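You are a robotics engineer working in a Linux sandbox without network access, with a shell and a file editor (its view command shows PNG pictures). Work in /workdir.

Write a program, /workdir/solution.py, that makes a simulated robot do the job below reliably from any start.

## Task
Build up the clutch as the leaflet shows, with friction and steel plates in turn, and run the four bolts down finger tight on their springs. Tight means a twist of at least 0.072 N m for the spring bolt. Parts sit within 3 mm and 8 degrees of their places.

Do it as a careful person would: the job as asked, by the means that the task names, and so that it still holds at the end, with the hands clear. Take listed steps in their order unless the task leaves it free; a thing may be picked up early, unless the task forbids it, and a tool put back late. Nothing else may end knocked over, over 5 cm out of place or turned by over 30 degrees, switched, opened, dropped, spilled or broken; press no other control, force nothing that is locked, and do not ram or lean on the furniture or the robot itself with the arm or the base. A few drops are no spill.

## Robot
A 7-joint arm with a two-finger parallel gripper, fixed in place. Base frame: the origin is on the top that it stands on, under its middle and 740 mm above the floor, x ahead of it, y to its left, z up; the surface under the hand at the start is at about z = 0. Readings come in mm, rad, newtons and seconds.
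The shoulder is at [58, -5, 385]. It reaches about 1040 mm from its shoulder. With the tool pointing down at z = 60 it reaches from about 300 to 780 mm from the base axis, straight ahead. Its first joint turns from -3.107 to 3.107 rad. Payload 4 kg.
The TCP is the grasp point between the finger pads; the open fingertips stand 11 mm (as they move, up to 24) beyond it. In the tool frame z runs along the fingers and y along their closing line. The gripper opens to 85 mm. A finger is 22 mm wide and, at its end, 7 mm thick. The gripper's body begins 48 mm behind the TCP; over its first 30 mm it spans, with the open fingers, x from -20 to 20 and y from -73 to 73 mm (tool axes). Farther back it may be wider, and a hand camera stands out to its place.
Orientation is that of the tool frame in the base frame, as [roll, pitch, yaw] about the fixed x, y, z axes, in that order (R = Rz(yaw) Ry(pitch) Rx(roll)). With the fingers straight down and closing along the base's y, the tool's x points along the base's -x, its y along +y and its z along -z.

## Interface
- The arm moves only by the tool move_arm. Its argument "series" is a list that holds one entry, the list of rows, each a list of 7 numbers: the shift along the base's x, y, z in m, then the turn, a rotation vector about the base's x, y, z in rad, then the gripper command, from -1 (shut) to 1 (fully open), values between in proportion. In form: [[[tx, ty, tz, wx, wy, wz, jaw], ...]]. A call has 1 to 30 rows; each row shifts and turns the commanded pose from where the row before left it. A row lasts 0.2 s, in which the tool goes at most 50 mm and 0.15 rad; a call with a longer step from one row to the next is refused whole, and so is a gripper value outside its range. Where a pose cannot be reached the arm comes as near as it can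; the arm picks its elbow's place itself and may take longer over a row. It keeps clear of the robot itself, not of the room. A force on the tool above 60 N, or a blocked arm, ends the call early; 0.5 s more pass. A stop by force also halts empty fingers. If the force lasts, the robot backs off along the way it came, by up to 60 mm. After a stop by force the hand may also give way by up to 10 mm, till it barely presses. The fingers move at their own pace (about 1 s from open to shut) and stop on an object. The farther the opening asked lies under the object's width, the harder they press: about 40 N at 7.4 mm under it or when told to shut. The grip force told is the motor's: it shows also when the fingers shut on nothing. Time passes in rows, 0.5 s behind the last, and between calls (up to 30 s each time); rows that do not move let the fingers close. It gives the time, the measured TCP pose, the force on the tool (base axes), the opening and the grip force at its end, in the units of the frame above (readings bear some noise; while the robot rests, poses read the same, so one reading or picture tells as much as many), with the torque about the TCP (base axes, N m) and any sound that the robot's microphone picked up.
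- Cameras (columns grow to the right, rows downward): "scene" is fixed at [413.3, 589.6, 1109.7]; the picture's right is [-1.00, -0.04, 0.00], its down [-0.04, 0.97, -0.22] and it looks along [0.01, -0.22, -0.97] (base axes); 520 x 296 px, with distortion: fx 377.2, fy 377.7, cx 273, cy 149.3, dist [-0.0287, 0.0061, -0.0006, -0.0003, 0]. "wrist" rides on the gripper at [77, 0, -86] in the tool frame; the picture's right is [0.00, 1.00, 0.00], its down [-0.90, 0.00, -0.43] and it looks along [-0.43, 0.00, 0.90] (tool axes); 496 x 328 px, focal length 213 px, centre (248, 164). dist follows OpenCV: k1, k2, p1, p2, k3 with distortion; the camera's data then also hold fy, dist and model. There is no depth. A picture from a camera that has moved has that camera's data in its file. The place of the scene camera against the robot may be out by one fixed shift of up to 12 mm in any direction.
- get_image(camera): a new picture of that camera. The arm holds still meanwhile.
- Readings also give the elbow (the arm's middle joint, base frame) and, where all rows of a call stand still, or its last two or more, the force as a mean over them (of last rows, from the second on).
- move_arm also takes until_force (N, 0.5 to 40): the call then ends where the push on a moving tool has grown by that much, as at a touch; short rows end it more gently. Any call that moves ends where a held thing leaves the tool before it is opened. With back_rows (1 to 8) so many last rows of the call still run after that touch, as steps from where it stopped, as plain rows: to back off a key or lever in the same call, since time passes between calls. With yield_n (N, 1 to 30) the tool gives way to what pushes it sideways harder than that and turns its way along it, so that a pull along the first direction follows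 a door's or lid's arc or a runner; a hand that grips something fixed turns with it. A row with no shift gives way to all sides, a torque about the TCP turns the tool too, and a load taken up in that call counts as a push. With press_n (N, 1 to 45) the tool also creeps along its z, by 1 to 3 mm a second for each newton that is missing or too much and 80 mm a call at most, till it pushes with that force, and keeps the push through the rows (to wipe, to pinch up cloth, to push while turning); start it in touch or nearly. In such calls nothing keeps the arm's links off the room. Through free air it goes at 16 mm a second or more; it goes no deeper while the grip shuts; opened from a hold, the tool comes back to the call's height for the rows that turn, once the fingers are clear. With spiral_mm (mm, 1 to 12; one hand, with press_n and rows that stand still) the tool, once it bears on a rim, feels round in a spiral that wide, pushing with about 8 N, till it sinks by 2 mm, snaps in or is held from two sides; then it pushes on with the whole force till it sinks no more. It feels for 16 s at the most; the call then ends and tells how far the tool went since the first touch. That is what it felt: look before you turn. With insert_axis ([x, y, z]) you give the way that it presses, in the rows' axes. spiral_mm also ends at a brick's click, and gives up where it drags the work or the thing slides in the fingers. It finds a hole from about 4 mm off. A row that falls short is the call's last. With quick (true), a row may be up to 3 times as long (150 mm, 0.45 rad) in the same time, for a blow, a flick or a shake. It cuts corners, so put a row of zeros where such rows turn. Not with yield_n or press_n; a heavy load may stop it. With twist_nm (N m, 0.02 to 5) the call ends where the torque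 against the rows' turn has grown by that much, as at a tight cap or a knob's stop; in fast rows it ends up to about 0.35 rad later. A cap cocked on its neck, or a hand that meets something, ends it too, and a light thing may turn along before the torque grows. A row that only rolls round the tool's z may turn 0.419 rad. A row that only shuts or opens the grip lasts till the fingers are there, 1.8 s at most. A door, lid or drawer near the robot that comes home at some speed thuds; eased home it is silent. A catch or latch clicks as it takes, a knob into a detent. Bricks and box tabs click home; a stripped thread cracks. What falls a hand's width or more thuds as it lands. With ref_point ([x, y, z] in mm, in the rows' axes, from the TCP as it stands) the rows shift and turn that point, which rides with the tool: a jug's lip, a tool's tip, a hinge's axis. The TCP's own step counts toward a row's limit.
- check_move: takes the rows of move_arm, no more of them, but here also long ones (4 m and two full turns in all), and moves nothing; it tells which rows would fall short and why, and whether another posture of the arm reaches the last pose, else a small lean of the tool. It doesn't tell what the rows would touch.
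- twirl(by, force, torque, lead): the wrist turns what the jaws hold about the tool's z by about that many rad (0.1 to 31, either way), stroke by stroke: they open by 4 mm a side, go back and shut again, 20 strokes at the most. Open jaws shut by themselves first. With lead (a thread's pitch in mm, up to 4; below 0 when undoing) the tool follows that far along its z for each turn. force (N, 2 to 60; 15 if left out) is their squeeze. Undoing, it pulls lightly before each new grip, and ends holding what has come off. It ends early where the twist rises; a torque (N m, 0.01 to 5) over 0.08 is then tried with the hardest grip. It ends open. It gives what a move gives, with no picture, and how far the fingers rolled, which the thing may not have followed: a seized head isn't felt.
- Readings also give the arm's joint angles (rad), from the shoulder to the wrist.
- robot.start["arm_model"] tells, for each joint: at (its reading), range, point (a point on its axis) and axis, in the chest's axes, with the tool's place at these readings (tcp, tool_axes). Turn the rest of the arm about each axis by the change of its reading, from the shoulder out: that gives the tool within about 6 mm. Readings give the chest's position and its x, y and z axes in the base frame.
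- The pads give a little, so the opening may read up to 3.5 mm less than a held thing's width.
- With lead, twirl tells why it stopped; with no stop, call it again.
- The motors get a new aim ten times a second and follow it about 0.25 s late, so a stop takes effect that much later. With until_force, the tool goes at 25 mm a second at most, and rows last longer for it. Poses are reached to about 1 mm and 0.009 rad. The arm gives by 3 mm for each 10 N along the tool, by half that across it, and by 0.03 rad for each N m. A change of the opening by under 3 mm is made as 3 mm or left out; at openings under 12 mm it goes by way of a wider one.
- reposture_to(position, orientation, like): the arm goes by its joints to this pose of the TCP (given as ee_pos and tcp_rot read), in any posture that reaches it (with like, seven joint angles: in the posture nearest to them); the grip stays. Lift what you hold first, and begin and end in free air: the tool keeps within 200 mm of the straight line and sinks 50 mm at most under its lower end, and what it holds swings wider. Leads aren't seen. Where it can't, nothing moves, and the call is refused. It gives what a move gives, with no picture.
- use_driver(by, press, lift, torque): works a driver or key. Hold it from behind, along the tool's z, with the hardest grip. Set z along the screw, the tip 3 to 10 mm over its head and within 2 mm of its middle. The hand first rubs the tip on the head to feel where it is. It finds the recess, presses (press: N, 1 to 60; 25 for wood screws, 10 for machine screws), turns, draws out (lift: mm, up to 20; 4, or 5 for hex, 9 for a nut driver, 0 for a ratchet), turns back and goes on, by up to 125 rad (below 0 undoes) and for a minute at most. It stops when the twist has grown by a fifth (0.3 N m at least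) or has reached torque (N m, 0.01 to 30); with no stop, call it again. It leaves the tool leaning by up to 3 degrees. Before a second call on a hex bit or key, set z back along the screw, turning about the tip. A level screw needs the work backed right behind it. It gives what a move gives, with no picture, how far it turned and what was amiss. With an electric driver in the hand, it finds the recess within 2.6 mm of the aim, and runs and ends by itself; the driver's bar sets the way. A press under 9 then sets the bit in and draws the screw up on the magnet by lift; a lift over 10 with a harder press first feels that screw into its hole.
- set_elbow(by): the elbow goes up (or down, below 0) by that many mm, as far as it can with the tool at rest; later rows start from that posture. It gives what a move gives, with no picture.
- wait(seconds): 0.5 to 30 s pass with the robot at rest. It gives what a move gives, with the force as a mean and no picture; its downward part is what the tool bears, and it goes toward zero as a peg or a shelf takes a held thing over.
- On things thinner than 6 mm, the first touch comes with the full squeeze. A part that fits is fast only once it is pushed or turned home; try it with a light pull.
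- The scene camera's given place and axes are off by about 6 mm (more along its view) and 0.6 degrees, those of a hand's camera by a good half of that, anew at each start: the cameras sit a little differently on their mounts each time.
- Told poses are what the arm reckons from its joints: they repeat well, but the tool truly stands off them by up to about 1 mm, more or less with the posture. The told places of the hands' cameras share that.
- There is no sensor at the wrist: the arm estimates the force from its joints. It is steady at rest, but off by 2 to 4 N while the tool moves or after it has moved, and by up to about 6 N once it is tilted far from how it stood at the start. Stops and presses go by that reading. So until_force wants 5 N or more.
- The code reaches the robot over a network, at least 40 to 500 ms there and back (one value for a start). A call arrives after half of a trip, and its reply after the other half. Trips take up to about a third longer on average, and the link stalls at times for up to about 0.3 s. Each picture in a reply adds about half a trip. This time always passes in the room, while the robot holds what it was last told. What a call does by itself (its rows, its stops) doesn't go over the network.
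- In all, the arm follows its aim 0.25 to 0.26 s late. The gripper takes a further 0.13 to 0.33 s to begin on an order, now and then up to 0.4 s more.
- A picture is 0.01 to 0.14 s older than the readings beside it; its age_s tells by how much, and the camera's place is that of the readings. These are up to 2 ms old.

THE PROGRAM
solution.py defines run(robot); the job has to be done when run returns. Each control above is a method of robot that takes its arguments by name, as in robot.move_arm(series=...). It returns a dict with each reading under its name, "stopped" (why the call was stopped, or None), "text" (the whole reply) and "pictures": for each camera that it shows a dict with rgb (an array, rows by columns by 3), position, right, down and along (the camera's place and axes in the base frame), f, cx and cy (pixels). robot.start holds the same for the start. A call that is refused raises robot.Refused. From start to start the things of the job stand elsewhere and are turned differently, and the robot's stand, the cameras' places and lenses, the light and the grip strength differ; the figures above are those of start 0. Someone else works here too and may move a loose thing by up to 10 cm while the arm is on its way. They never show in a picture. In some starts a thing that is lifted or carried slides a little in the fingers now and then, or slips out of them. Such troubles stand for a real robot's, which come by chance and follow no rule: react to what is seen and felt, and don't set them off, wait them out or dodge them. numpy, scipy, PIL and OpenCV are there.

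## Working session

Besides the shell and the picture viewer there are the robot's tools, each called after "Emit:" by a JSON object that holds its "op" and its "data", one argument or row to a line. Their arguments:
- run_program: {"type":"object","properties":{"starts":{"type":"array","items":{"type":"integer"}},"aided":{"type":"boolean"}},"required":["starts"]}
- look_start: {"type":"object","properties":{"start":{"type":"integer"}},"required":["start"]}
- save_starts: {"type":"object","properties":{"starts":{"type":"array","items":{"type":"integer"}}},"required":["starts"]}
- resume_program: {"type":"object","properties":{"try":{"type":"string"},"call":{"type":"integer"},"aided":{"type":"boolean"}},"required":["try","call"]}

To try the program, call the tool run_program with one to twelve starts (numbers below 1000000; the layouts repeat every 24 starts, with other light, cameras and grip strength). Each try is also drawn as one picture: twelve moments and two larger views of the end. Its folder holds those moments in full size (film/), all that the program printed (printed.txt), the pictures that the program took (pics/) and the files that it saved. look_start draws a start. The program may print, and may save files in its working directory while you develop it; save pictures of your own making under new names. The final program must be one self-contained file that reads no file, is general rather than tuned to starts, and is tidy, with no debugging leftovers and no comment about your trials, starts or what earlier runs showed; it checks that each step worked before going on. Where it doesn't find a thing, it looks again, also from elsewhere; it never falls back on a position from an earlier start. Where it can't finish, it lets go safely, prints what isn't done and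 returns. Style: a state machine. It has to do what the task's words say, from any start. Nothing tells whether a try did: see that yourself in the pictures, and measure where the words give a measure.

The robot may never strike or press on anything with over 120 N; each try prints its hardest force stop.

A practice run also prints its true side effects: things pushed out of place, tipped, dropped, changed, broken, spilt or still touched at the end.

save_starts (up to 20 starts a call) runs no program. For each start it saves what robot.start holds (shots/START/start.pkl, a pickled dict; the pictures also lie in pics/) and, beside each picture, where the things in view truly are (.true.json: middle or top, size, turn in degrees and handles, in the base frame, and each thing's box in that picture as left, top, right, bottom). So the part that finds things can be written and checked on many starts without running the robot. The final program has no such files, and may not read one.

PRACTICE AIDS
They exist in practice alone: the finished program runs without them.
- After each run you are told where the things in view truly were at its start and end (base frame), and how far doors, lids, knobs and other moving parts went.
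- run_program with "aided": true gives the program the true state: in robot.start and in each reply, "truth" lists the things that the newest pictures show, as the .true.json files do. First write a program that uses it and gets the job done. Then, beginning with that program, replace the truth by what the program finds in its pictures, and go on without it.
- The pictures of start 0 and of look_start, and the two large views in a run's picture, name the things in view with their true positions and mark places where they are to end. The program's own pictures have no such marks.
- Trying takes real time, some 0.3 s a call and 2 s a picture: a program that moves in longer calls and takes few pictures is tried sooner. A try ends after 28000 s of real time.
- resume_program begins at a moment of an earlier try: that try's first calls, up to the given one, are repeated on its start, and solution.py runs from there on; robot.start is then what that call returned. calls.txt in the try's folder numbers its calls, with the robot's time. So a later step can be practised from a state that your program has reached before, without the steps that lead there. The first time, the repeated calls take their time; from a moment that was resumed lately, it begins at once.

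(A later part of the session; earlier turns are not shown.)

```bash
cd /workdir && cat src/b_arm.py && cat t41.py && wc -l src/*.py
```

```text
# ---------------------------------------------------------------------------------------------
# The arm and its hand
# ---------------------------------------------------------------------------------------------

SHOULDER = vec(60, 0, 385)
UPPER_ARM, FOREARM, WRIST = 420.8, 314.3, 309.5
JOINT_LOW = vec(-2.9, -2.1, -2.9, 0.28, -2.75, -1.88, -2.8)
JOINT_HIGH = vec(2.9, 2.1, 2.9, 2.42, 2.75, 1.88, 2.8)
STEP_MM, STEP_RAD = 1.0, np.radians(0.5)          # the arm takes its orders in these steps
STAND = [Box(level(15, 47, 82), (108, 176, 22)), Tube(level(15, 0), 112, 0, 70),
         Tube(level(60, 0), 50, 0, 300), Tube(level(-55, 172), 28, 0, 1200)]
BODY_BALLS = np.array(
    [(0, 0, -72, 33), (0, 0, -105, 42), (0, 0, -140, 44), (0, 0, -180, 44), (0, 0, -225, 46),
     (0, 0, -270, 48), (0, 0, -310, 54), (79, 0, -102, 23), (52, 0, -122, 18),
     (-42, 0, -95, 20), (-42, 0, -120, 20), (52, -28, -152, 28), (52, 28, -152, 28)], float)


def finger_reach(opening):
    """How far the fingertips stand beyond the TCP."""
    return float(np.interp(opening, [12, 25, 42, 64, 85], [24.2, 23.9, 22.1, 17.8, 11.0]))


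@functools.lru_cache(maxsize=64)
def finger_points(opening):
    """Points on the skin of both fingers, in the tool frame."""
    tip = finger_reach(opening)
    return np.array([(x, side * (opening / 2 + y * np.interp(back, [9, 12, 38], [7, 10.5, 14])), tip - back)
                     for back in (0, 3, 6, 9, 12, 16, 20, 26, 32, 38) for x in np.linspace(-11, 11, 7)
                     for y in (0, 0.5, 1) for side in (-1, 1)])


def hand_balls(opening):
    """Balls (x, y, z, radius) that cover the hand behind the finger pads."""
    root, half = finger_reach(opening) - 38, opening / 2
    links = [(x, side * y, z, 10) for x in (-8, 8) for side in (-1, 1) for y, z in
             ((half + 9, root - 4), (half + 21, root - 2), (half / 2 + 12, root - 22),
              (half / 2 + 34, root - 18), (half / 2 + 43, -50), (half / 3 + 30, -62))]
    return np.vstack([links, BODY_BALLS])


def posture(pose, swivel=0.0):
    """Both sets of joint angles that reach a pose with the elbow swung aside by swivel."""
    line = pose.p - WRIST * pose.axis - SHOULDER
    span = np.linalg.norm(line)
    if not 200 < span < UPPER_ARM + FOREARM - 1:
        return []
    along = line / span
    above = unit(UP - along * along[2])
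    side = vec(along[1], -along[0], 0) / np.hypot(along[0], along[1])
    foot = (span ** 2 + UPPER_ARM ** 2 - FOREARM ** 2) / (2 * span)
    elbow = foot * along + np.sqrt(UPPER_ARM ** 2 - foot ** 2) * (
        np.cos(swivel) * above + np.sin(swivel) * side)
    q1, q2 = np.arctan2(elbow[1], elbow[0]), np.arccos(elbow[2] / UPPER_ARM)
    frame = rot_z(q1) @ rot_y(q2)
    fore = (line - elbow) @ frame / FOREARM
    q3, q4 = -np.arctan2(fore[1], fore[0]), np.arccos(np.clip(fore[2], -1, 1))
    m = (frame @ rot_z(-q3) @ rot_y(q4)).T @ pose.R
    q5, q6 = -np.arctan2(m[1, 2], m[0, 2]), np.arccos(np.clip(m[2, 2], -1, 1))
    q7 = PI - np.arctan2(m[2, 1], -m[2, 0])
    return [wrap(vec(q1, q2, q3, q4, q5, q6, q7)),
            wrap(vec(q1, q2, q3, q4, q5 + PI, -q6, q7 + PI))]


def postures(pose):
    """Usable joint angles for a pose, each with a cost for how awkward it is, best first."""
    found = []
    for swivel in (0.0, -0.35, 0.35, -0.7, 0.7):
        for q in posture(pose, swivel):
            room = np.minimum(q - JOINT_LOW, JOINT_HIGH - q)
            if room.min() > 0:
                cost = (abs(swivel) + 0.1 * abs(q[4]) + 2 * max(0, 0.25 - abs(q[5]))
                        + 1.5 * np.maximum(0, vec(0.2, 0.2, 0.2, 0.12, 0.6, 0.2, 0.6) - room).sum())
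                found.append((cost, q))
    return sorted(found, key=lambda item: item[0])


class Arm:
    """Moves the hand, keeps the latest readings and plans paths round known solids."""

    def __init__(self, robot, solids):
        self.robot, self.solids = robot, solids
        self.reading = robot.start
        self.jaw = min(1.0, self.opening / 42.5 - 1)
        self.load = None                     # balls that cover the held part, in the tool frame
        model = robot.start["arm_model"]
        chest = Pose(vec(*robot.start["chest position"]), np.array(robot.start["chest axes"]).T)
        self.rest = vec(*model["at"])
        self.pivots = chest(model["point"])
        self.axes = unit(np.array(model["axis"]) @ chest.R.T)
        self.rest_pose = self.pose

    @property
    def pose(self):
        return Pose(vec(*self.reading["ee_pos"]),
                    Rotation.from_euler("xyz", self.reading["tcp_rot"]).as_matrix())

    @property
    def joints(self):
        return vec(*self.reading["joint angles"])

    @property
    def opening(self):
        return float(self.reading["grip_width"])

    @property
    def force(self):
        return vec(*self.reading["contact_force"])

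    @property
    def stopped(self):
        return self.reading["stopped"] or ""

    def call(self, control, **arguments):
        try:
            self.reading = getattr(self.robot, control)(**arguments)
        except self.robot.Refused as refusal:
            raise NoWay(f"{control} was refused: {refusal}") from refusal
        if "held thing left" in self.stopped:
            self.reading = {**self.reading, "stopped": None}
            if self.load is not None:
                self.load = None
                raise Dropped("the part slipped out of the fingers")
        return self.reading

    # -- planning

    def forward(self, joints):
        """TCP places, tool axes, elbows and wrists for rows of joint angles."""
        R, t, marks = np.eye(3), np.zeros(3), []
        for k, (pivot, axis) in enumerate(zip(self.pivots, self.axes)):
            marks.append(R @ pivot + t)
            R = R @ rot(np.outer(joints[:, k] - self.rest[k], axis))
            t = marks[-1] - R @ pivot
        return R @ self.rest_pose.p + t, R @ self.rest_pose.R, marks[3], marks[5]

    def refine(self, q, pose):
        """Moves joint angles of the ideal arm onto the real one's for the same pose."""
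        for _ in range(4):
            p, R, _, _ = self.forward(np.vstack([q, q + 1e-4 * np.eye(7)]))
            miss = np.hstack([p - pose.p, 300 * rotvec_of(R @ pose.R.T)])
            slope = (miss[1:] - miss[0]).T / 1e-4
            q = q - slope.T @ np.linalg.solve(slope @ slope.T + 100 * np.eye(6), miss[0])
        return q

    def link_gap(self, joints, solids):
        _, _, elbow, wrist = self.forward(np.atleast_2d(joints))
        share = np.linspace(0, 1, 8)[:, None, None]
        balls = np.concatenate([elbow + share[:6] * (SHOULDER - elbow),
                                elbow + share * (wrist - elbow)])
        return clearance(solids, balls.reshape(-1, 3), 52.0)

    def hand_gaps(self, p, R, solids, opening=None):
        """The gaps between the hand with its load and the solids, at rows of tool poses."""
        opening = self.opening if opening is None else opening
        tip, half = finger_reach(opening), opening / 2
        balls = [hand_balls(opening),
                 [(0, side * (half + 4), tip - back, 13) for side in (-1, 1) for back in (9, 25)]]
        balls = np.vstack(balls + ([] if self.load is None else [self.load]))
        return clearance(solids, p[:, None] + np.einsum("nij,kj->nki", R, balls[:, :3]), balls[:, 3])

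    def way_is_clear(self, marks, solids):
        """Whether straight ways through joint angles keep a gap, which may shrink toward the ends."""
        path = np.vstack([np.linspace(a, b, 3 + int(np.abs(b - a).max() / 0.03))
                          for a, b in zip(marks, marks[1:])])
        p, R, _, _ = self.forward(path)
        gaps = self.hand_gaps(p, R, solids)
        needed = np.full(len(path), 24.0)
        for end in (0, -1):
            least = min(gaps[end] - 3, gaps[end] / 2 + 1)
            least = np.minimum(least + 0.5 * np.linalg.norm(p - p[end], axis=1), max(least, 3))
            needed = np.minimum(needed, least + 0.15 * flat_distance(p, p[end]))
        links = min(18, self.link_gap(path[[0, -1]], solids) - 3)
        return (gaps > needed).all() and self.link_gap(path, solids) > links

    def choose(self, pose, solids, near):
        """The cost and joint angles of the best posture for a pose, or None."""
        ranked = sorted(((cost + 0.12 * np.abs(q - near).max(), q) for cost, q in postures(pose)),
                        key=lambda item: item[0])
        return next(((cost, q) for cost, q in ranked if self.link_gap(q, solids) > 12), None)

    def raised(self, pose, height, solids, near):
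        """Joint angles for a pose above the given one, drawn in or out to be in reach."""
        outward = unit((pose.p - SHOULDER) * [1, 1, 0])
        for shift in (0, -50, 50, -100, 100, -180):
            via = pose.shifted(UP * max(0, height - pose.p[2]) + shift * outward)
            for q in sorted((q for _, q in postures(via)), key=lambda q: np.abs(q - near).sum()):
                if self.link_gap(q, solids) > 12:
                    return self.refine(q, via)
        return None

    def routes(self, pose, goal, solids):
        """Lists of joint angles that lead to a pose, the lower and more direct ones first."""
        yield [goal]
        for height in (110, 150, 200, 260, 340, 420):
            first = self.raised(self.pose, height, solids, self.joints)
            last = self.raised(pose, height, solids, goal)
            if first is not None and last is not None:
                yield from ([last, goal], [first, goal], [first, last, goal])
                middle = (first + last) / 2
                p, R, _, _ = self.forward(middle[None])
                between = self.raised(Pose(p[0], R[0]), height, solids, middle)
                if between is not None:
                    yield [first, between, last, goal]

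    # -- moving

    def travel(self, pose):
        """Goes to a pose in free air by the joints, clear of all that is known."""
        solids = self.solids()
        best = self.choose(pose, solids, self.joints)
        if best is None:
            raise NoWay("a pose is out of reach")
        goal = self.refine(best[1], pose)
        for route in self.routes(pose, goal, solids):
            marks = [self.joints] + route
            if self.way_is_clear(marks, solids) and all(
                    self.follow(a, b, pose if b is goal else None) for a, b in zip(marks, marks[1:])):
                return
        raise NoWay("no clear way to a pose")

    def follow(self, start, end, pose):
        """Runs the joints from start to end, in pieces that keep the tool near a straight line.

        Tells whether the arm could do that.
        """
        p, R, _, _ = self.forward(np.linspace(start, end, 9))
        chord, middle = np.linspace(p[0], p[-1], 9), (start + end) / 2
        if (np.linalg.norm(p - chord, axis=1).max() > 150
                or p[:, 2].min() < min(p[0, 2], p[-1, 2]) - 35):
            return self.follow(start, middle, None) and self.follow(middle, end, pose)
        if np.abs(self.joints - start).max() > 0.25:
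            return self.trace(start, end, pose)
        goal = pose or Pose(p[-1], R[-1])
        try:
            self.call("reposture_to", position=goal.p.tolist(), like=end.tolist(),
                      orientation=Rotation.from_matrix(goal.R).as_euler("xyz").tolist())
        except NoWay:
            return self.trace(start, end, pose)
        if self.stopped or np.linalg.norm(self.pose.p - goal.p) > 15:
            raise Trouble(f"the arm did not arrive: {self.stopped}")
        return True

    def trace(self, start, end, pose):
        """Takes the tool by rows along the way that it would go with the joints; tells if it could."""
        p, R, _, _ = self.forward(np.linspace(start, end, 300))
        rows, last = [], self.pose
        for k, via in enumerate(map(Pose, p, R)):
            step = via.offset_from(last)
            if np.linalg.norm(step[:3]) > 36 or np.linalg.norm(step[3:]) > 0.11 or k == len(p) - 1:
                rows, last = rows + [[*(step[:3] / 1000), *step[3:], self.jaw]], via
        for first in range(0, len(rows), 30):
            if self.robot.check_move(series=[rows[first:first + 30]]).get("would fall short"):
                return False
            self.call("move_arm", series=[rows[first:first + 30]])
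            if self.stopped:
                raise Trouble(f"a move was stopped: {self.stopped}")
        if np.linalg.norm(self.pose.p - last.p) > 15:
            return False
        self.line(pose or last)
        return True

    def rows_to(self, pose, pace):
        """Rows of whole steps along the straight line to a pose, pace mm each at most."""
        shift, turn = pose.p - self.pose.p, rotvec_of(pose.R @ self.pose.R.T)
        count = int(np.ceil(max(1, np.linalg.norm(shift) / pace, np.linalg.norm(turn) / 0.13)))
        steps = np.r_[[STEP_MM] * 3, [STEP_RAD] * 3]
        marks = np.round(np.outer(np.arange(count + 1) / count, np.r_[shift, turn]) / steps) * steps
        return [[*(row[:3] / 1000), *row[3:], self.jaw] for row in np.diff(marks, axis=0)]

    def line(self, pose, pace=35.0, touch=None):
        """Goes straight to a pose. With touch it stops at that force and tells if it did."""
        extra = {} if touch is None else {"until_force": touch}
        for _ in range(3):
            rows = self.rows_to(pose, pace)
            self.call("move_arm", series=[rows[:30]], **extra)
            if self.stopped and touch is None:
                raise Trouble(f"a move was stopped: {self.stopped}")
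            if self.stopped or np.linalg.norm(self.pose.p - pose.p) < 8:
                return bool(self.stopped)
        raise Trouble("a move fell short")

    def settle(self, pose, pace=35.0):
        """Goes straight to a pose and trims the last step off the error."""
        for _ in range(3):
            self.call("move_arm", series=[self.rows_to(pose, pace) + self.still(1)])
            if self.stopped:
                raise Trouble(f"a move was stopped: {self.stopped}")
            if (np.abs(self.pose.p - pose.p).max() < 0.7 * STEP_MM
                    and np.abs(rotvec_of(pose.R @ self.pose.R.T)).max() < 0.8 * STEP_RAD):
                return
        if np.linalg.norm(self.pose.p - pose.p) > 4:
            raise Trouble("a move fell short")

    def lower(self, pose, force):
        """Goes down to a pose, or till a touch is felt twice at one height; returns how far short."""
        short = np.inf
        while self.line(pose, 5, touch=force):
            before, short = short, self.pose.p[2] - pose.p[2]
            if short < 1.5 or before - short < 1.5:
                break
        return self.pose.p[2] - pose.p[2]

    def lift(self, height):
        self.line(self.pose.shifted(UP * height))

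    def still(self, count):
        return [[0, 0, 0, 0, 0, 0, self.jaw]] * count

    def set_jaws(self, opening):
        self.jaw = float(np.clip(opening / 42.5 - 1, -1, 1))
        self.call("move_arm", series=[self.still(1)])

    def open_wide(self):
        """Opens the jaws fully, first rising as far as that needs."""
        if self.opening < 80:
            places = self.pose.p + np.outer(np.arange(0, 120, 10), UP)
            gaps = self.hand_gaps(places, np.array([self.pose.R] * len(places)), self.solids(), 85.0)
            if gaps[0] <= 0:
                self.line(Pose(places[(gaps > 0).argmax()], self.pose.R))
            self.set_jaws(85)


exec(open('lib.py').read())
for s in (121,125,126):
    L=logof('026',s); i=len(L)-1; job,L=mkjob('026',s,i); arm=job.arm; B=job.bench; B.headroom=24
    print(s,'prev q',[np.round(l['q'],1).tolist() for l in L[-3:]])
    sol=arm.solids(); print(' postures here',[(round(c,2),np.round(q,1).tolist()) for c,q in postures(arm.pose)][:4])
    p,R,e,w=arm.forward(arm.joints[None]); print(' elbow',e.round(),'wrist',w.round(),'link',arm.link_gap(arm.joints,sol), 'lean',np.degrees(lean_of(R)))
    for up in (0,135):
        pose=arm.pose.shifted(up*UP); q=arm.refine(arm.joints,pose); arm.reading['ee_pos']=pose.p; arm.reading['joint angles']=q; arm.reading['grip_width']=85
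        goalp=job.eyes.aim(B.block(WIDE_HOLE),165,0.3,0.5); best=arm.choose(goalp,sol,q)
        for y in TURNS:
            if best: break
            goalp=job.eyes.aim(B.block(WIDE_HOLE),165,y,0.5); best=arm.choose(goalp,sol,q)
        goal=arm.refine(best[1],goalp); print(' q',q.round(1),'goal',goal.round(1))
        out=[]
        for route in arm.routes(goalp,goal,sol):
            marks=[q]+route; path=np.vstack([np.linspace(a,b,30) for a,b in zip(marks,marks[1:])]); p,R,_,_=arm.forward(path)
            out.append('%d:%d/%d%s'%(len(route),arm.hand_gaps(p,R,sol).min(),arm.link_gap(path,sol),'*' if arm.way_is_clear(marks,sol) else ''))
        print('  ',' '.join(out))
   217 src/a_base.py
   322 src/b_arm.py
   360 src/c_vision.py
   167 src/d_shapes.py
   318 src/e_parts.py
   244 src/f_bench.py
   203 src/g_eyes.py
   219 src/h_plan.py
   201 src/i_hand.py
   315 src/j_job.py
  2566 total
```

```bash
cd /workdir && cat src/a_base.py && cat lib.py && cat dev3.py devbase.py sub.py lg.py
```

```text
"""Builds up the clutch: seven plates, pressure plate, bearing, pin, springs and bolts.

The hand camera is calibrated on the clutch basket, every part is found by fitting its known
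shape to pictures, and a state machine takes each part through find, pick, fit and check.
Lengths are in mm and angles in rad, in the robot's base frame unless said otherwise.
"""
import contextlib
import functools
import itertools
from dataclasses import dataclass, field, replace

import cv2
import numpy as np
from scipy import linalg, ndimage, optimize
from scipy.spatial.transform import Rotation

PI = np.pi
UP = np.array([0.0, 0.0, 1.0])
TURNS = np.arange(24) * PI / 12


class Trouble(Exception):
    """A step did not work; the state machine recovers and tries again."""


class NoWay(Trouble):
    """The arm cannot get there."""


class Dropped(Trouble):
    """The held part has left the fingers."""


# ---------------------------------------------------------------------------------------------
# Geometry
# ---------------------------------------------------------------------------------------------

def vec(*values):
    return np.array(values, float)


def unit(v):
    return v / (np.linalg.norm(v, axis=-1, keepdims=True) + 1e-12)


def wrap(angle, period=2 * PI):
    return (angle + period / 2) % period - period / 2


def heading(angle):
    return np.stack([np.cos(angle), np.sin(angle), np.zeros_like(angle, float)], -1)


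def bearing_of(v):
    return np.arctan2(v[..., 1], v[..., 0])


def flat_distance(a, b):
    return np.linalg.norm((np.asarray(a)[..., :2] - np.asarray(b)[..., :2]), axis=-1)


def rot(rotvec):
    return Rotation.from_rotvec(rotvec).as_matrix()


def rotvec_of(matrix):
    return Rotation.from_matrix(matrix).as_rotvec()


def rot_z(angle):
    c, s = np.cos(angle), np.sin(angle)
    return np.array([[c, -s, 0], [s, c, 0], [0, 0, 1.0]])


def rot_y(angle):
    c, s = np.cos(angle), np.sin(angle)
    return np.array([[c, 0, s], [0, 1.0, 0], [-s, 0, c]])


def swing(a, b):
    """The shortest rotation that takes direction a to direction b."""
    axis = np.cross(a, b)
    if np.linalg.norm(axis) < 1e-9:
        return np.eye(3) if a @ b > 0 else rot(PI * unit(np.cross(a, [0.6, 0.8, 0.1])))
    return rot(unit(axis) * np.arctan2(np.linalg.norm(axis), a @ b))


def angle_between(a, b):
    """The angle of the rotation that takes one orientation to the other."""
    return float(np.arccos(np.clip((np.sum(a * b) - 1) / 2, -1, 1)))


def tool_down(yaw):
    """Fingers straight down, with the hand camera looking toward the bearing yaw."""
    return rot_z(yaw) @ np.diag([-1.0, 1.0, -1.0])


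@dataclass
class Pose:
    p: np.ndarray
    R: np.ndarray = field(default_factory=lambda: np.eye(3))

    def __call__(self, points):
        return np.asarray(points, float) @ self.R.T + self.p

    def __matmul__(self, other):
        return Pose(self(other.p), self.R @ other.R)

    def local(self, points):
        return (np.asarray(points, float) - self.p) @ self.R

    def shifted(self, by):
        return Pose(self.p + by, self.R)

    def nudged(self, by):
        """Shifted by the first three numbers and turned in place by the last three."""
        return Pose(self.p + by[:3], rot(by[3:6]) @ self.R)

    def offset_from(self, other):
        return np.r_[self.p - other.p, rotvec_of(self.R @ other.R.T)]

    def turned(self, angle):
        """Turned about its own z."""
        return Pose(self.p, self.R @ rot_z(angle))

    @property
    def inverse(self):
        return Pose(-self.R.T @ self.p, self.R.T)

    @property
    def axis(self):
        return self.R[:, 2]

    @property
    def tilt(self):
        return float(np.arccos(np.clip(self.R[2, 2], -1, 1)))

    @property
    def yaw(self):
        return float(np.arctan2(self.R[1, 0] - self.R[0, 1], self.R[0, 0] + self.R[1, 1]))


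def level(x, y, z=0.0, yaw=0.0):
    return Pose(vec(x, y, z), rot_z(yaw))


@dataclass
class Box:
    pose: Pose
    half: tuple

    def distance(self, points):
        d = np.abs(self.pose.local(points)) - self.half
        return np.linalg.norm(np.maximum(d, 0), axis=-1) + np.minimum(d.max(-1), 0)

    def pieces(self):
        return [self.pose(np.array(list(itertools.product((-1, 1), repeat=3))) * self.half)]


@dataclass
class Tube:
    """A cylinder about its pose's z, from low to high, hollow if it has a bore."""
    pose: Pose
    radius: float
    low: float
    high: float
    bore: float = -1e3

    def distance(self, points):
        q = self.pose.local(points)
        r = np.hypot(q[..., 0], q[..., 1])
        a = np.maximum(r - self.radius, self.bore - r)
        b = np.maximum(q[..., 2] - self.high, self.low - q[..., 2])
        return np.hypot(np.maximum(a, 0), np.maximum(b, 0)) + np.minimum(np.maximum(a, b), 0)

    def pieces(self):
        """The corner points of convex pieces that make it up."""
        turn = heading(np.arange(25) * PI / 12)
        rings = self.pose([r * turn + z * UP for r in (self.radius, max(self.bore, 0))
                           for z in (self.low, self.high)])
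        if self.bore < 0:
            return [rings[:2, :24].reshape(-1, 3)]
        return [rings[:, k:k + 2].reshape(-1, 3) for k in range(24)]


@dataclass
class Shrunk:
    solid: object
    by: float

    def distance(self, points):
        return self.solid.distance(points) + self.by


class Clutter:
    """Low things of no known shape: the marked cells of a level grid, up to a height."""

    def __init__(self, corner, cell, marked, height):
        self.corner, self.cell, self.height = corner, cell, height
        self.gap = cell * (ndimage.distance_transform_edt(~marked) - 0.5 if marked.any()
                           else np.full(marked.shape, 1e3))

    def distance(self, points):
        cells = np.moveaxis((points[..., 1::-1] - self.corner[1::-1]) / self.cell, -1, 0)
        aside = ndimage.map_coordinates(self.gap, cells, order=1, cval=1e3)
        above = points[..., 2] - self.height
        return np.where(above > 0, np.hypot(np.maximum(aside, 0), above), aside)


def clearance(solids, points, radii=0.0, table=True):
    """The least gap between balls and the solids, taken over the points' last axis."""
    gap = points[..., 2] if table else np.full(points.shape[:-1], 1e3)
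    for solid in solids:
        gap = np.minimum(gap, solid.distance(points))
    return (gap - radii).min(-1)


import glob,pickle,json,time
for _f in sorted(glob.glob('/workdir/src/*.py')): exec(compile(open(_f).read(),_f,'exec'))
from util import mont
def start(s): return pickle.load(open(f'/workdir/shots/{s}/start.pkl','rb'))
def show(pic,pts=None,sc=2,box=None,mask=False,col=(0,255,0)):
    im=pic.rgb.copy()
    if mask: im[...,0]+=60*(1-pic.free)
    im=cv2.resize(np.clip(im,0,255).astype(np.uint8)[...,::-1],None,fx=sc,fy=sc,interpolation=cv2.INTER_CUBIC)
    if pts is not None:
        uv=(pic.project(pts)+.5)*sc-.5
        for u,v in uv:
            if 0<=u<im.shape[1]-1 and 0<=v<im.shape[0]-1: im[int(round(v)),int(round(u))]=col; im[int(round(v)),int(round(u))+(sc>1)-(u>im.shape[1]-3)]=col
        if box:
            m=np.median(uv,0).astype(int); im=cv2.getRectSubPix(im,(2*box,2*box),(float(m[0]),float(m[1])))
    return im
def lab(im,t): cv2.putText(im,str(t),(3,14),0,.45,(0,255,255),1); return im
def loadlog(d,mount=None,keep=lambda l:True):
    L=pickle.load(open(d+'/log.pkl','rb')); fs=sorted(glob.glob(d+'/pics/*_wrist.png'),key=lambda f:int(f.split('/')[-1].split('_')[0]))[-len(L):]
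    cal=[l['basket'] for l in L if 'basket' in l]
    out=[]
    for l,f in zip(L,fs):
        if not keep(l): continue
        data=dict(l['data'],rgb=cv2.imread(f)[...,::-1].copy())
        m=mount or (Pose(*cal[-1][2:]) if cal else Pose(*l['mount']))
        p=Picture(data,m,Pose(*l['tool']),l['opening'],L[-1]['mat']); p.log=l; p.file=f; out.append(p)
    return out,(Pose(*cal[-1][:2]) if cal else None)
np.set_printoptions(suppress=True,linewidth=200)
def loadcal(run):
    P,b=loadlog(run); C=[p for p in P if p.log['tag'] in ('top','cal')][-8:]
    b,sh,m=calibrate(C,b,NO_SHIFT)
    for p in P: p.camera=p.told@m
    return P,b,m
import os
def rundir(s): return sorted(d for d in glob.glob(f'/workdir/runs/*_start{s}') if os.path.basename(d)[:3] in ('009','010','011'))[-1]
def dataset(s):
    P,b=loadlog(rundir(s)); 
    T=[]
    for p in P:
        for t in p.log['truth'] or []:
            if all(t['name']!=u['name'] or flat_distance(t['centre'],u['centre'])>5 for u in T): T.append(t)
    return P,b,T
def ortho(p,pose,hx,hy,z,res):
    x,y=np.meshgrid(np.arange(-hx,hx+1e-6,res),np.arange(hy,-hy-1e-6,-res))
    uv=p.project(pose(np.stack([x,y,0*x+z],-1))).astype(np.float32)
    im=np.clip(cv2.remap(p.rgb,uv,None,cv2.INTER_CUBIC),0,255).astype(np.uint8)[...,::-1].copy()
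    return im
def ticks(im,hx,hy,res,step):
    for v in np.arange(-(hx//step)*step,hx,step): cv2.line(im,(int((v+hx)/res),0),(int((v+hx)/res),8),(0,255,0)); cv2.putText(im,'%d'%v,(int((v+hx)/res)-8,20),0,.35,(0,255,0))
    for v in np.arange(-(hy//step)*step,hy,step): cv2.line(im,(0,int((hy-v)/res)),(8,int((hy-v)/res)),(0,255,0)); cv2.putText(im,'%d'%v,(10,int((hy-v)/res)+4),0,.35,(0,255,0))
    return im
def measure(pics,make,par,free,reaches=(3,2,1.5,1,1),shift=.7):
    par=dict(par); off=np.zeros((len(pics),3))
    for reach in reaches:
        o=make(par); obs=[]
        for p,d in zip(pics,off):
            X=o.points+d; seen=p.sees(X); n,of,v=p.find_edges(X,o.tangents,reach); obs.append((seen&v,p.project(X)+n*of[:,None],n))
        def res(x):
            o=make(dict(par,**dict(zip(free,x)))); D=x[len(free):].reshape(-1,3)
            return np.concatenate([((p.project(o.points+d)-uv)*n).sum(1)[ok] for p,d,(ok,uv,n) in zip(pics,D,obs)]+[D.ravel()*shift*4])
        r=optimize.least_squares(res,np.r_[[par[k] for k in free],off.ravel()],loss='cauchy',f_scale=.4,max_nfev=12); par.update(zip(free,r.x)); off=r.x[len(free):].reshape(-1,3)
    print({k:round(float(par[k]),2) for k in free},'med',np.median(abs(r.fun)).round(2))
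    return par,off
exec(open('/workdir/known.py').read())
def dataset(s):
    k=KNOWN[s]; m=Pose(vec(*k['m'][:3]),rot(k['m'][3:])); P,_=loadlog(rundir(s),m); b=level(*k['b'][:2],0,k['b'][2])
    T=[]
    for p in P:
        for t in p.log['truth'] or []:
            if all(t['name']!=u['name'] or flat_distance(t['centre'],u['centre'])>5 for u in T): T.append(t)
    return P,b,T
def leaf(s): k=KNOWN[s]; return level(*k['lf'][:2],2,k['lf'][2])
def close(s,run='014',name=None):
    P,b=loadlog(f'/workdir/runs/{run}_start{s}',keep=lambda l:name is None or l['tag'][0]==name); L=pickle.load(open(f'/workdir/runs/{run}_start{s}/log.pkl','rb')); more=[l['more'] for l in L if 'more' in l][0]
    B=Bench(24); B.basket=b; B.leaflet=Pose(*more[:2]); B.block=Pose(*more[2:]); B.overview=[p for p in P if p.log['tag']=='cal']
    G={}
    for p in P:
        if isinstance(p.log['tag'],tuple): G.setdefault(str(p.log['tag']),[]).append(p)
    T=[]
    for p in P:
        for t in p.log['truth'] or []:
            if all(t['name']!=u['name'] or flat_distance(t['centre'],u['centre'])>5 for u in T): T.append(t)
    T+=[t for t in [dict(name=n,centre=c,yaw=y,tilt=t) for n,c,y,t in KNOWN[s]['T']] if all(t['name']!=u['name'] or flat_distance(t['centre'],u['centre'])>5 for u in T)]
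    out=[]
    for Q in G.values():
        kind=[k for k in KINDS if k.name==Q[0].log['tag'][0]][0]; c=vec(*Q[0].log['tag'][1])
        t=[t for t in T if flat_distance(t['centre'],c)<15 and t['name'].split()[-1]==kind.name.split()[-1]]
        out.append((kind,c,Q,t[0] if t else None))
    return B,out
def crop(p,c,half=35,sc=3):
    im=cv2.getRectSubPix(p.rgb[...,::-1].astype(np.uint8).copy(),(2*half,2*half),tuple(map(float,p.project(c))))
    return cv2.resize(im,None,fx=sc,fy=sc,interpolation=cv2.INTER_CUBIC)
def pics(run,s,idx):
    d=f'/workdir/runs/{run}_start{s}'; L=pickle.load(open(d+'/log.pkl','rb')); fs=sorted(glob.glob(d+'/pics/*_wrist.png'),key=lambda f:int(f.split('/')[-1].split('_')[0]))[-len(L):]
    out=[]
    for i in idx:
        l=L[i]; p=Picture(dict(l['data'],rgb=cv2.imread(fs[i])[...,::-1].copy()),Pose(*L[-1]['mount']),Pose(*l['tool']),l['opening'],L[-1]['mat']); p.log=l; p.i=i; out.append(p)
    return out
def sheet(P,name='a',cols=3,sc=1):
    ims=[lab(show(p,sc=sc),'%s %s'%(p.i,p.log['tag'])) for p in P]
    while len(ims)%cols: ims.append(ims[0]*0)
    cv2.imwrite(f'/workdir/v/{name}.png',np.vstack([np.hstack(ims[k:k+cols]) for k in range(0,len(ims),cols)]))
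def state(run,s,call):
    C=pickle.load(open(f'/workdir/runs/{run}_start{s}/ck.pkl','rb')); c=C[max(k for k in C if k<=call)]
    B=Bench(24); B.basket,B.leaflet,B.block,_=[Pose(*x) for x in c['fix']]
    B.parts=[Part([k for k in KINDS if k.name==n][0],Pose(p,R),m[0],False,*m[1:]) for n,p,R,*m in c['parts']]; return B
def logof(run,s): return pickle.load(open(f'/workdir/runs/{run}_start{s}/log.pkl','rb'))
def note(*a): pass
class Fake0:
    class Refused(Exception): pass
    def __init__(s,st): s.start=st
def setr(arm,l):
    arm.reading=dict(ee_pos=l['tool'][0],tcp_rot=Rotation.from_matrix(l['tool'][1]).as_euler('xyz'),grip_width=l['opening'],stopped=None); arm.reading['joint angles']=l['q']
def mkjob(run,s,i):
    L=logof(run,s); B=state(run,s,L[i]['call']); C=pickle.load(open(f'/workdir/runs/{run}_start{s}/ck.pkl','rb')); c=C[max(k for k in C if k<=L[i]['call'])]
    job=Job(Fake0(c['model'])); job.bench.__dict__.update(B.__dict__); B=job.bench; B.rests=c.get('rests',[]); job.eyes.mount=Pose(*c['fix'][3]); job.eyes.mat=c['mat']
    B.overview=[Picture(dict(rgb=rgb,position=p,right=R[:,0],down=R[:,1],along=R[:,2],f=f[0],cx=cc[0],cy=cc[1]),Pose(*c['fix'][3]),Pose(tp,tR),o,c['mat']) for rgb,p,R,f,cc,tp,tR,o in pickle.load(open(f'/workdir/runs/{run}_start{s}/ov.pkl','rb'))]
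    setr(job.arm,L[i]); return job,L
START=int(os.getcwd().split('start')[-1].split('_')[0]) if 'start' in os.getcwd() else -1
def _wrap(name):
    f=getattr(Job,name)
    def g(self):
        TAG[0]=(name,self.part.kind.name if self.part else '',len(self.bench.fitted())); t0=_time.time()
        if name=='choose': save(self)
        try: nxt=f(self)
        except Trouble as e:
            note('!!',name,TAG[0][1:],'tcp',self.bench.basket.local(self.arm.pose.p) if self.bench.basket else '','w',self.arm.opening,self.arm.stopped[:80]); raise
        except Exception: print('!!BUG',traceback.format_exc()); raise
        b=self.bench.basket; part=self.part
        if name=='learn':
            LOG[-1]['basket']=(b.p,b.R,self.eyes.mount.p,self.eyes.mount.R); LOG[-1]['more']=(self.bench.leaflet.p,self.bench.leaflet.R,self.bench.block.p,self.bench.block.R)
            saveov(self)
        if name in ('learn','search'): note(name,[(p.kind.name[:3],b.local(p.middle).round().astype(int).tolist()) for p in self.bench.loose() if name=='learn' or p.kind is self.steps_left[0]])
        if name=='inspect':
            note('=====',len(self.bench.fitted()),part.kind.name,b.local(part.middle),'tilt %.0f'%np.degrees(part.pose.tilt),len(self.pictures)); tr(part.kind.name,b,part.middle,20)
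        if name=='plan':
            grip=self.grip; note('plan',self.target.name,np.degrees(self.target.poses[0].tilt),'w',grip.pinch.width,grip.gape,'lean',np.degrees(lean_of(grip.start.R@grip.hold.R)),grip.hold.local(grip.pinch.frame.p),'t',_time.time()-t0)
        if name=='check':
            note('check',part.kind.name,part.fitted,part.tight,nxt.__name__)
            if not part.fitted: tr(part.kind.name,b,part.middle,25)
        return nxt
    g.__name__=name; setattr(Job,name,g)
for _n in 'learn choose search inspect plan pick put check ease tighten dropped recover finish give_up'.split(): _wrap(_n)
def saveov(job):
    pickle.dump([(p.rgb.astype(np.uint8),p.told.p,p.told.R,p.focal,p.centre,p.tool.p,p.tool.R,p.opening) for p in job.bench.overview],open('ov.pkl','wb'))
def save(job):
    b=job.bench
    CK[CALLS[0]]=dict(fix=[(x.p,x.R) for x in (b.basket,b.leaflet,b.block,job.eyes.mount)],mat=job.eyes.mat,parts=[(p.kind.name,p.pose.p,p.pose.R,p.measured,p.fitted,p.tight) for p in b.parts],jaw=job.arm.jaw,model=job.arm.robot.start,time=job.arm.reading['time'],hints={k.name:v for k,v in job.hints.items()},rests=list(b.rests))
    CK[CALLS[0]]['model']={k:v for k,v in job.arm.robot.start.items() if k in ('arm_model','chest position','chest axes','ee_pos','tcp_rot','grip_width')}
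    pickle.dump(CK,open('ck.pkl','wb')); pickle.dump(LOG,open('log.pkl','wb'))
CK={}
def restore(robot,run,call):
    d=f'/workdir/runs/{run}_start{START}'; c=pickle.load(open(d+'/ck.pkl','rb'))[call]
    robot.start=c['model']; job=Job(robot); b=job.bench; job.arm.call('wait',seconds=0.5); CALLS[0]+=call
    b.basket,b.leaflet,b.block,job.eyes.mount=[Pose(*x) for x in c['fix']]; job.eyes.mat=c['mat']; b.headroom=24; job.arm.jaw=c['jaw']; b.rests=c.get('rests',[])
    K={k.name:k for k in KINDS}; b.parts=[Part(K[n],Pose(p,R),m[0],False,*m[1:]) for n,p,R,*m in c['parts']]; job.hints={K[k]:v for k,v in c['hints'].items()}
    b.overview=[Picture(dict(rgb=rgb,position=p,right=R[:,0],down=R[:,1],along=R[:,2],f=f[0],cx=cc[0],cy=cc[1]),job.eyes.mount,Pose(tp,tR),o,c['mat']) for rgb,p,R,f,cc,tp,tR,o in pickle.load(open(d+'/ov.pkl','rb'))]
    saveov(job); return job
RESUME=None
def body(robot):
    job=restore(robot,*RESUME) if RESUME else Job(robot); ARM[0]=job.arm; JOB.append(job)
    job.run(job.choose if RESUME else job.learn); note('end',len(job.bench.fitted()),'cpu',_time.process_time())
JOB=[]
import pickle, time as _time, sys, os, traceback
LOG=[]; TAG=['']; CALLS=[0]; ARM=[None]
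np.set_printoptions(suppress=True,linewidth=220,precision=3)
def _f(v):
    if isinstance(v,np.ndarray):
        v=v.ravel()
        if len(v)==6: return '[%.1f %.1f %.1f | %.1f %.1f %.1f]'%(*v[:3],*np.degrees(v[3:]))
        return '['+' '.join('%.1f'%x for x in v)+']'
    if isinstance(v,(float,np.floating)): return '%.2f'%v
    return str(v)
def note(*a): print('#%d/%d %.0fs'%(CALLS[0],len(LOG)-1,ARM[0].reading['time'] if ARM[0] else 0),*[_f(v) for v in a])
_snap=Eyes.snap; LAST=[None]
def snap(self):
    p=_snap(self); r=LAST[0]; data=r["pictures"]["wrist"]
    LOG.append(dict(data={k:v for k,v in data.items() if k!='rgb'},tool=(p.tool.p,p.tool.R),opening=self.arm.opening,mount=(self.mount.p,self.mount.R),mat=self.mat,truth=r.get('truth'),q=self.arm.joints,time=self.arm.reading['time'],tag=TAG[0],call=CALLS[0]))
    return p
Eyes.snap=snap
class Proxy:
    def __init__(s,r): s._r=r; s.start=r.start; s.Refused=r.Refused
    def __getattr__(s,n):
        f=getattr(s._r,n)
        def g(**k):
            CALLS[0]+=1; LAST[0]=f(**k); return LAST[0]
        return g
def run(robot):
    try: body(Proxy(robot))
    except Exception: print(traceback.format_exc())
    pickle.dump(LOG,open('log.pkl','wb'))
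    print('\n'*40+' '*3000)
def pr(arm,tag=''):
    r=arm.reading; note(tag,r['ee_pos'],r['tcp_rot'],'w',r['grip_width'],r['grasp_force'],'F',r['contact_force'],'M',r['moment'],(r['stopped'] or '')[:90],{k:v for k,v in r.items() if k not in ('stopped','text','time','ee_pos','tcp_rot','contact_force','moment','grip_width','grasp_force','joint angles','elbow',"joints allow a turn about the tool's z of",'chest position','chest axes','truth','pictures') and not k.startswith('stopped') and not k.startswith('hardest')} or '')
def tr(name,b,near=None,d=70,src=None):
    out=[t for t in (src or LOG[-1]).get('truth') or [] if name in t['name'] and (near is None or flat_distance(t['centre'],near)<d)]
    for t in out: print('      T',t['name'],_f(b.local(t['centre'])),'yaw %.0f'%wrap(t['yaw']-np.degrees(b.yaw),360),'tilt',t['tilt'])
    return out
_call=Arm.call
def call(self,control,**k):
    try: return _call(self,control,**k)
    except NoWay as e:
        if control=='reposture_to': print('#%d REFUSED'%CALLS[0],np.round(self.joints,2).tolist(),np.round(k['like'],2).tolist(),self.pose.p.round().tolist(),np.round(k['position']).tolist(),self.load is not None,str(e)[25:70])
        raise
Arm.call=call
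def sub(f,a,b,n=1):
    f='/workdir/src/'+f+'.py' if '/' not in f else f
    s=open(f).read(); assert s.count(a)>=1,(f,a); s=s.replace(a,b) if n==0 else s.replace(a,b,n); open(f,'w').write(s)
def between(f,a,b,new):
    f='/workdir/src/'+f+'.py' if '/' not in f else f
    s=open(f).read(); i=s.index(a); j=s.index(b,i) if b else len(s); open(f,'w').write(s[:i]+new+s[j:])
import sys,re
run,s,a,b=sys.argv[1],sys.argv[2],int(sys.argv[3]),int(sys.argv[4]); on=False
for l in open(f'runs/{run}_start{s}/printed.txt'):
    m=re.match(r'#(\d+)/',l)
    if m: on=a<=int(m.group(1))<=b
    if on and l.strip() and not (len(sys.argv)>5 and re.search(sys.argv[5],l)): print(re.sub(r'^(#\S+) \d+s',r'\1',l.rstrip()).replace('clutch ','').replace(' plate','').replace('release ','').replace('lifter ','')[:170])
```

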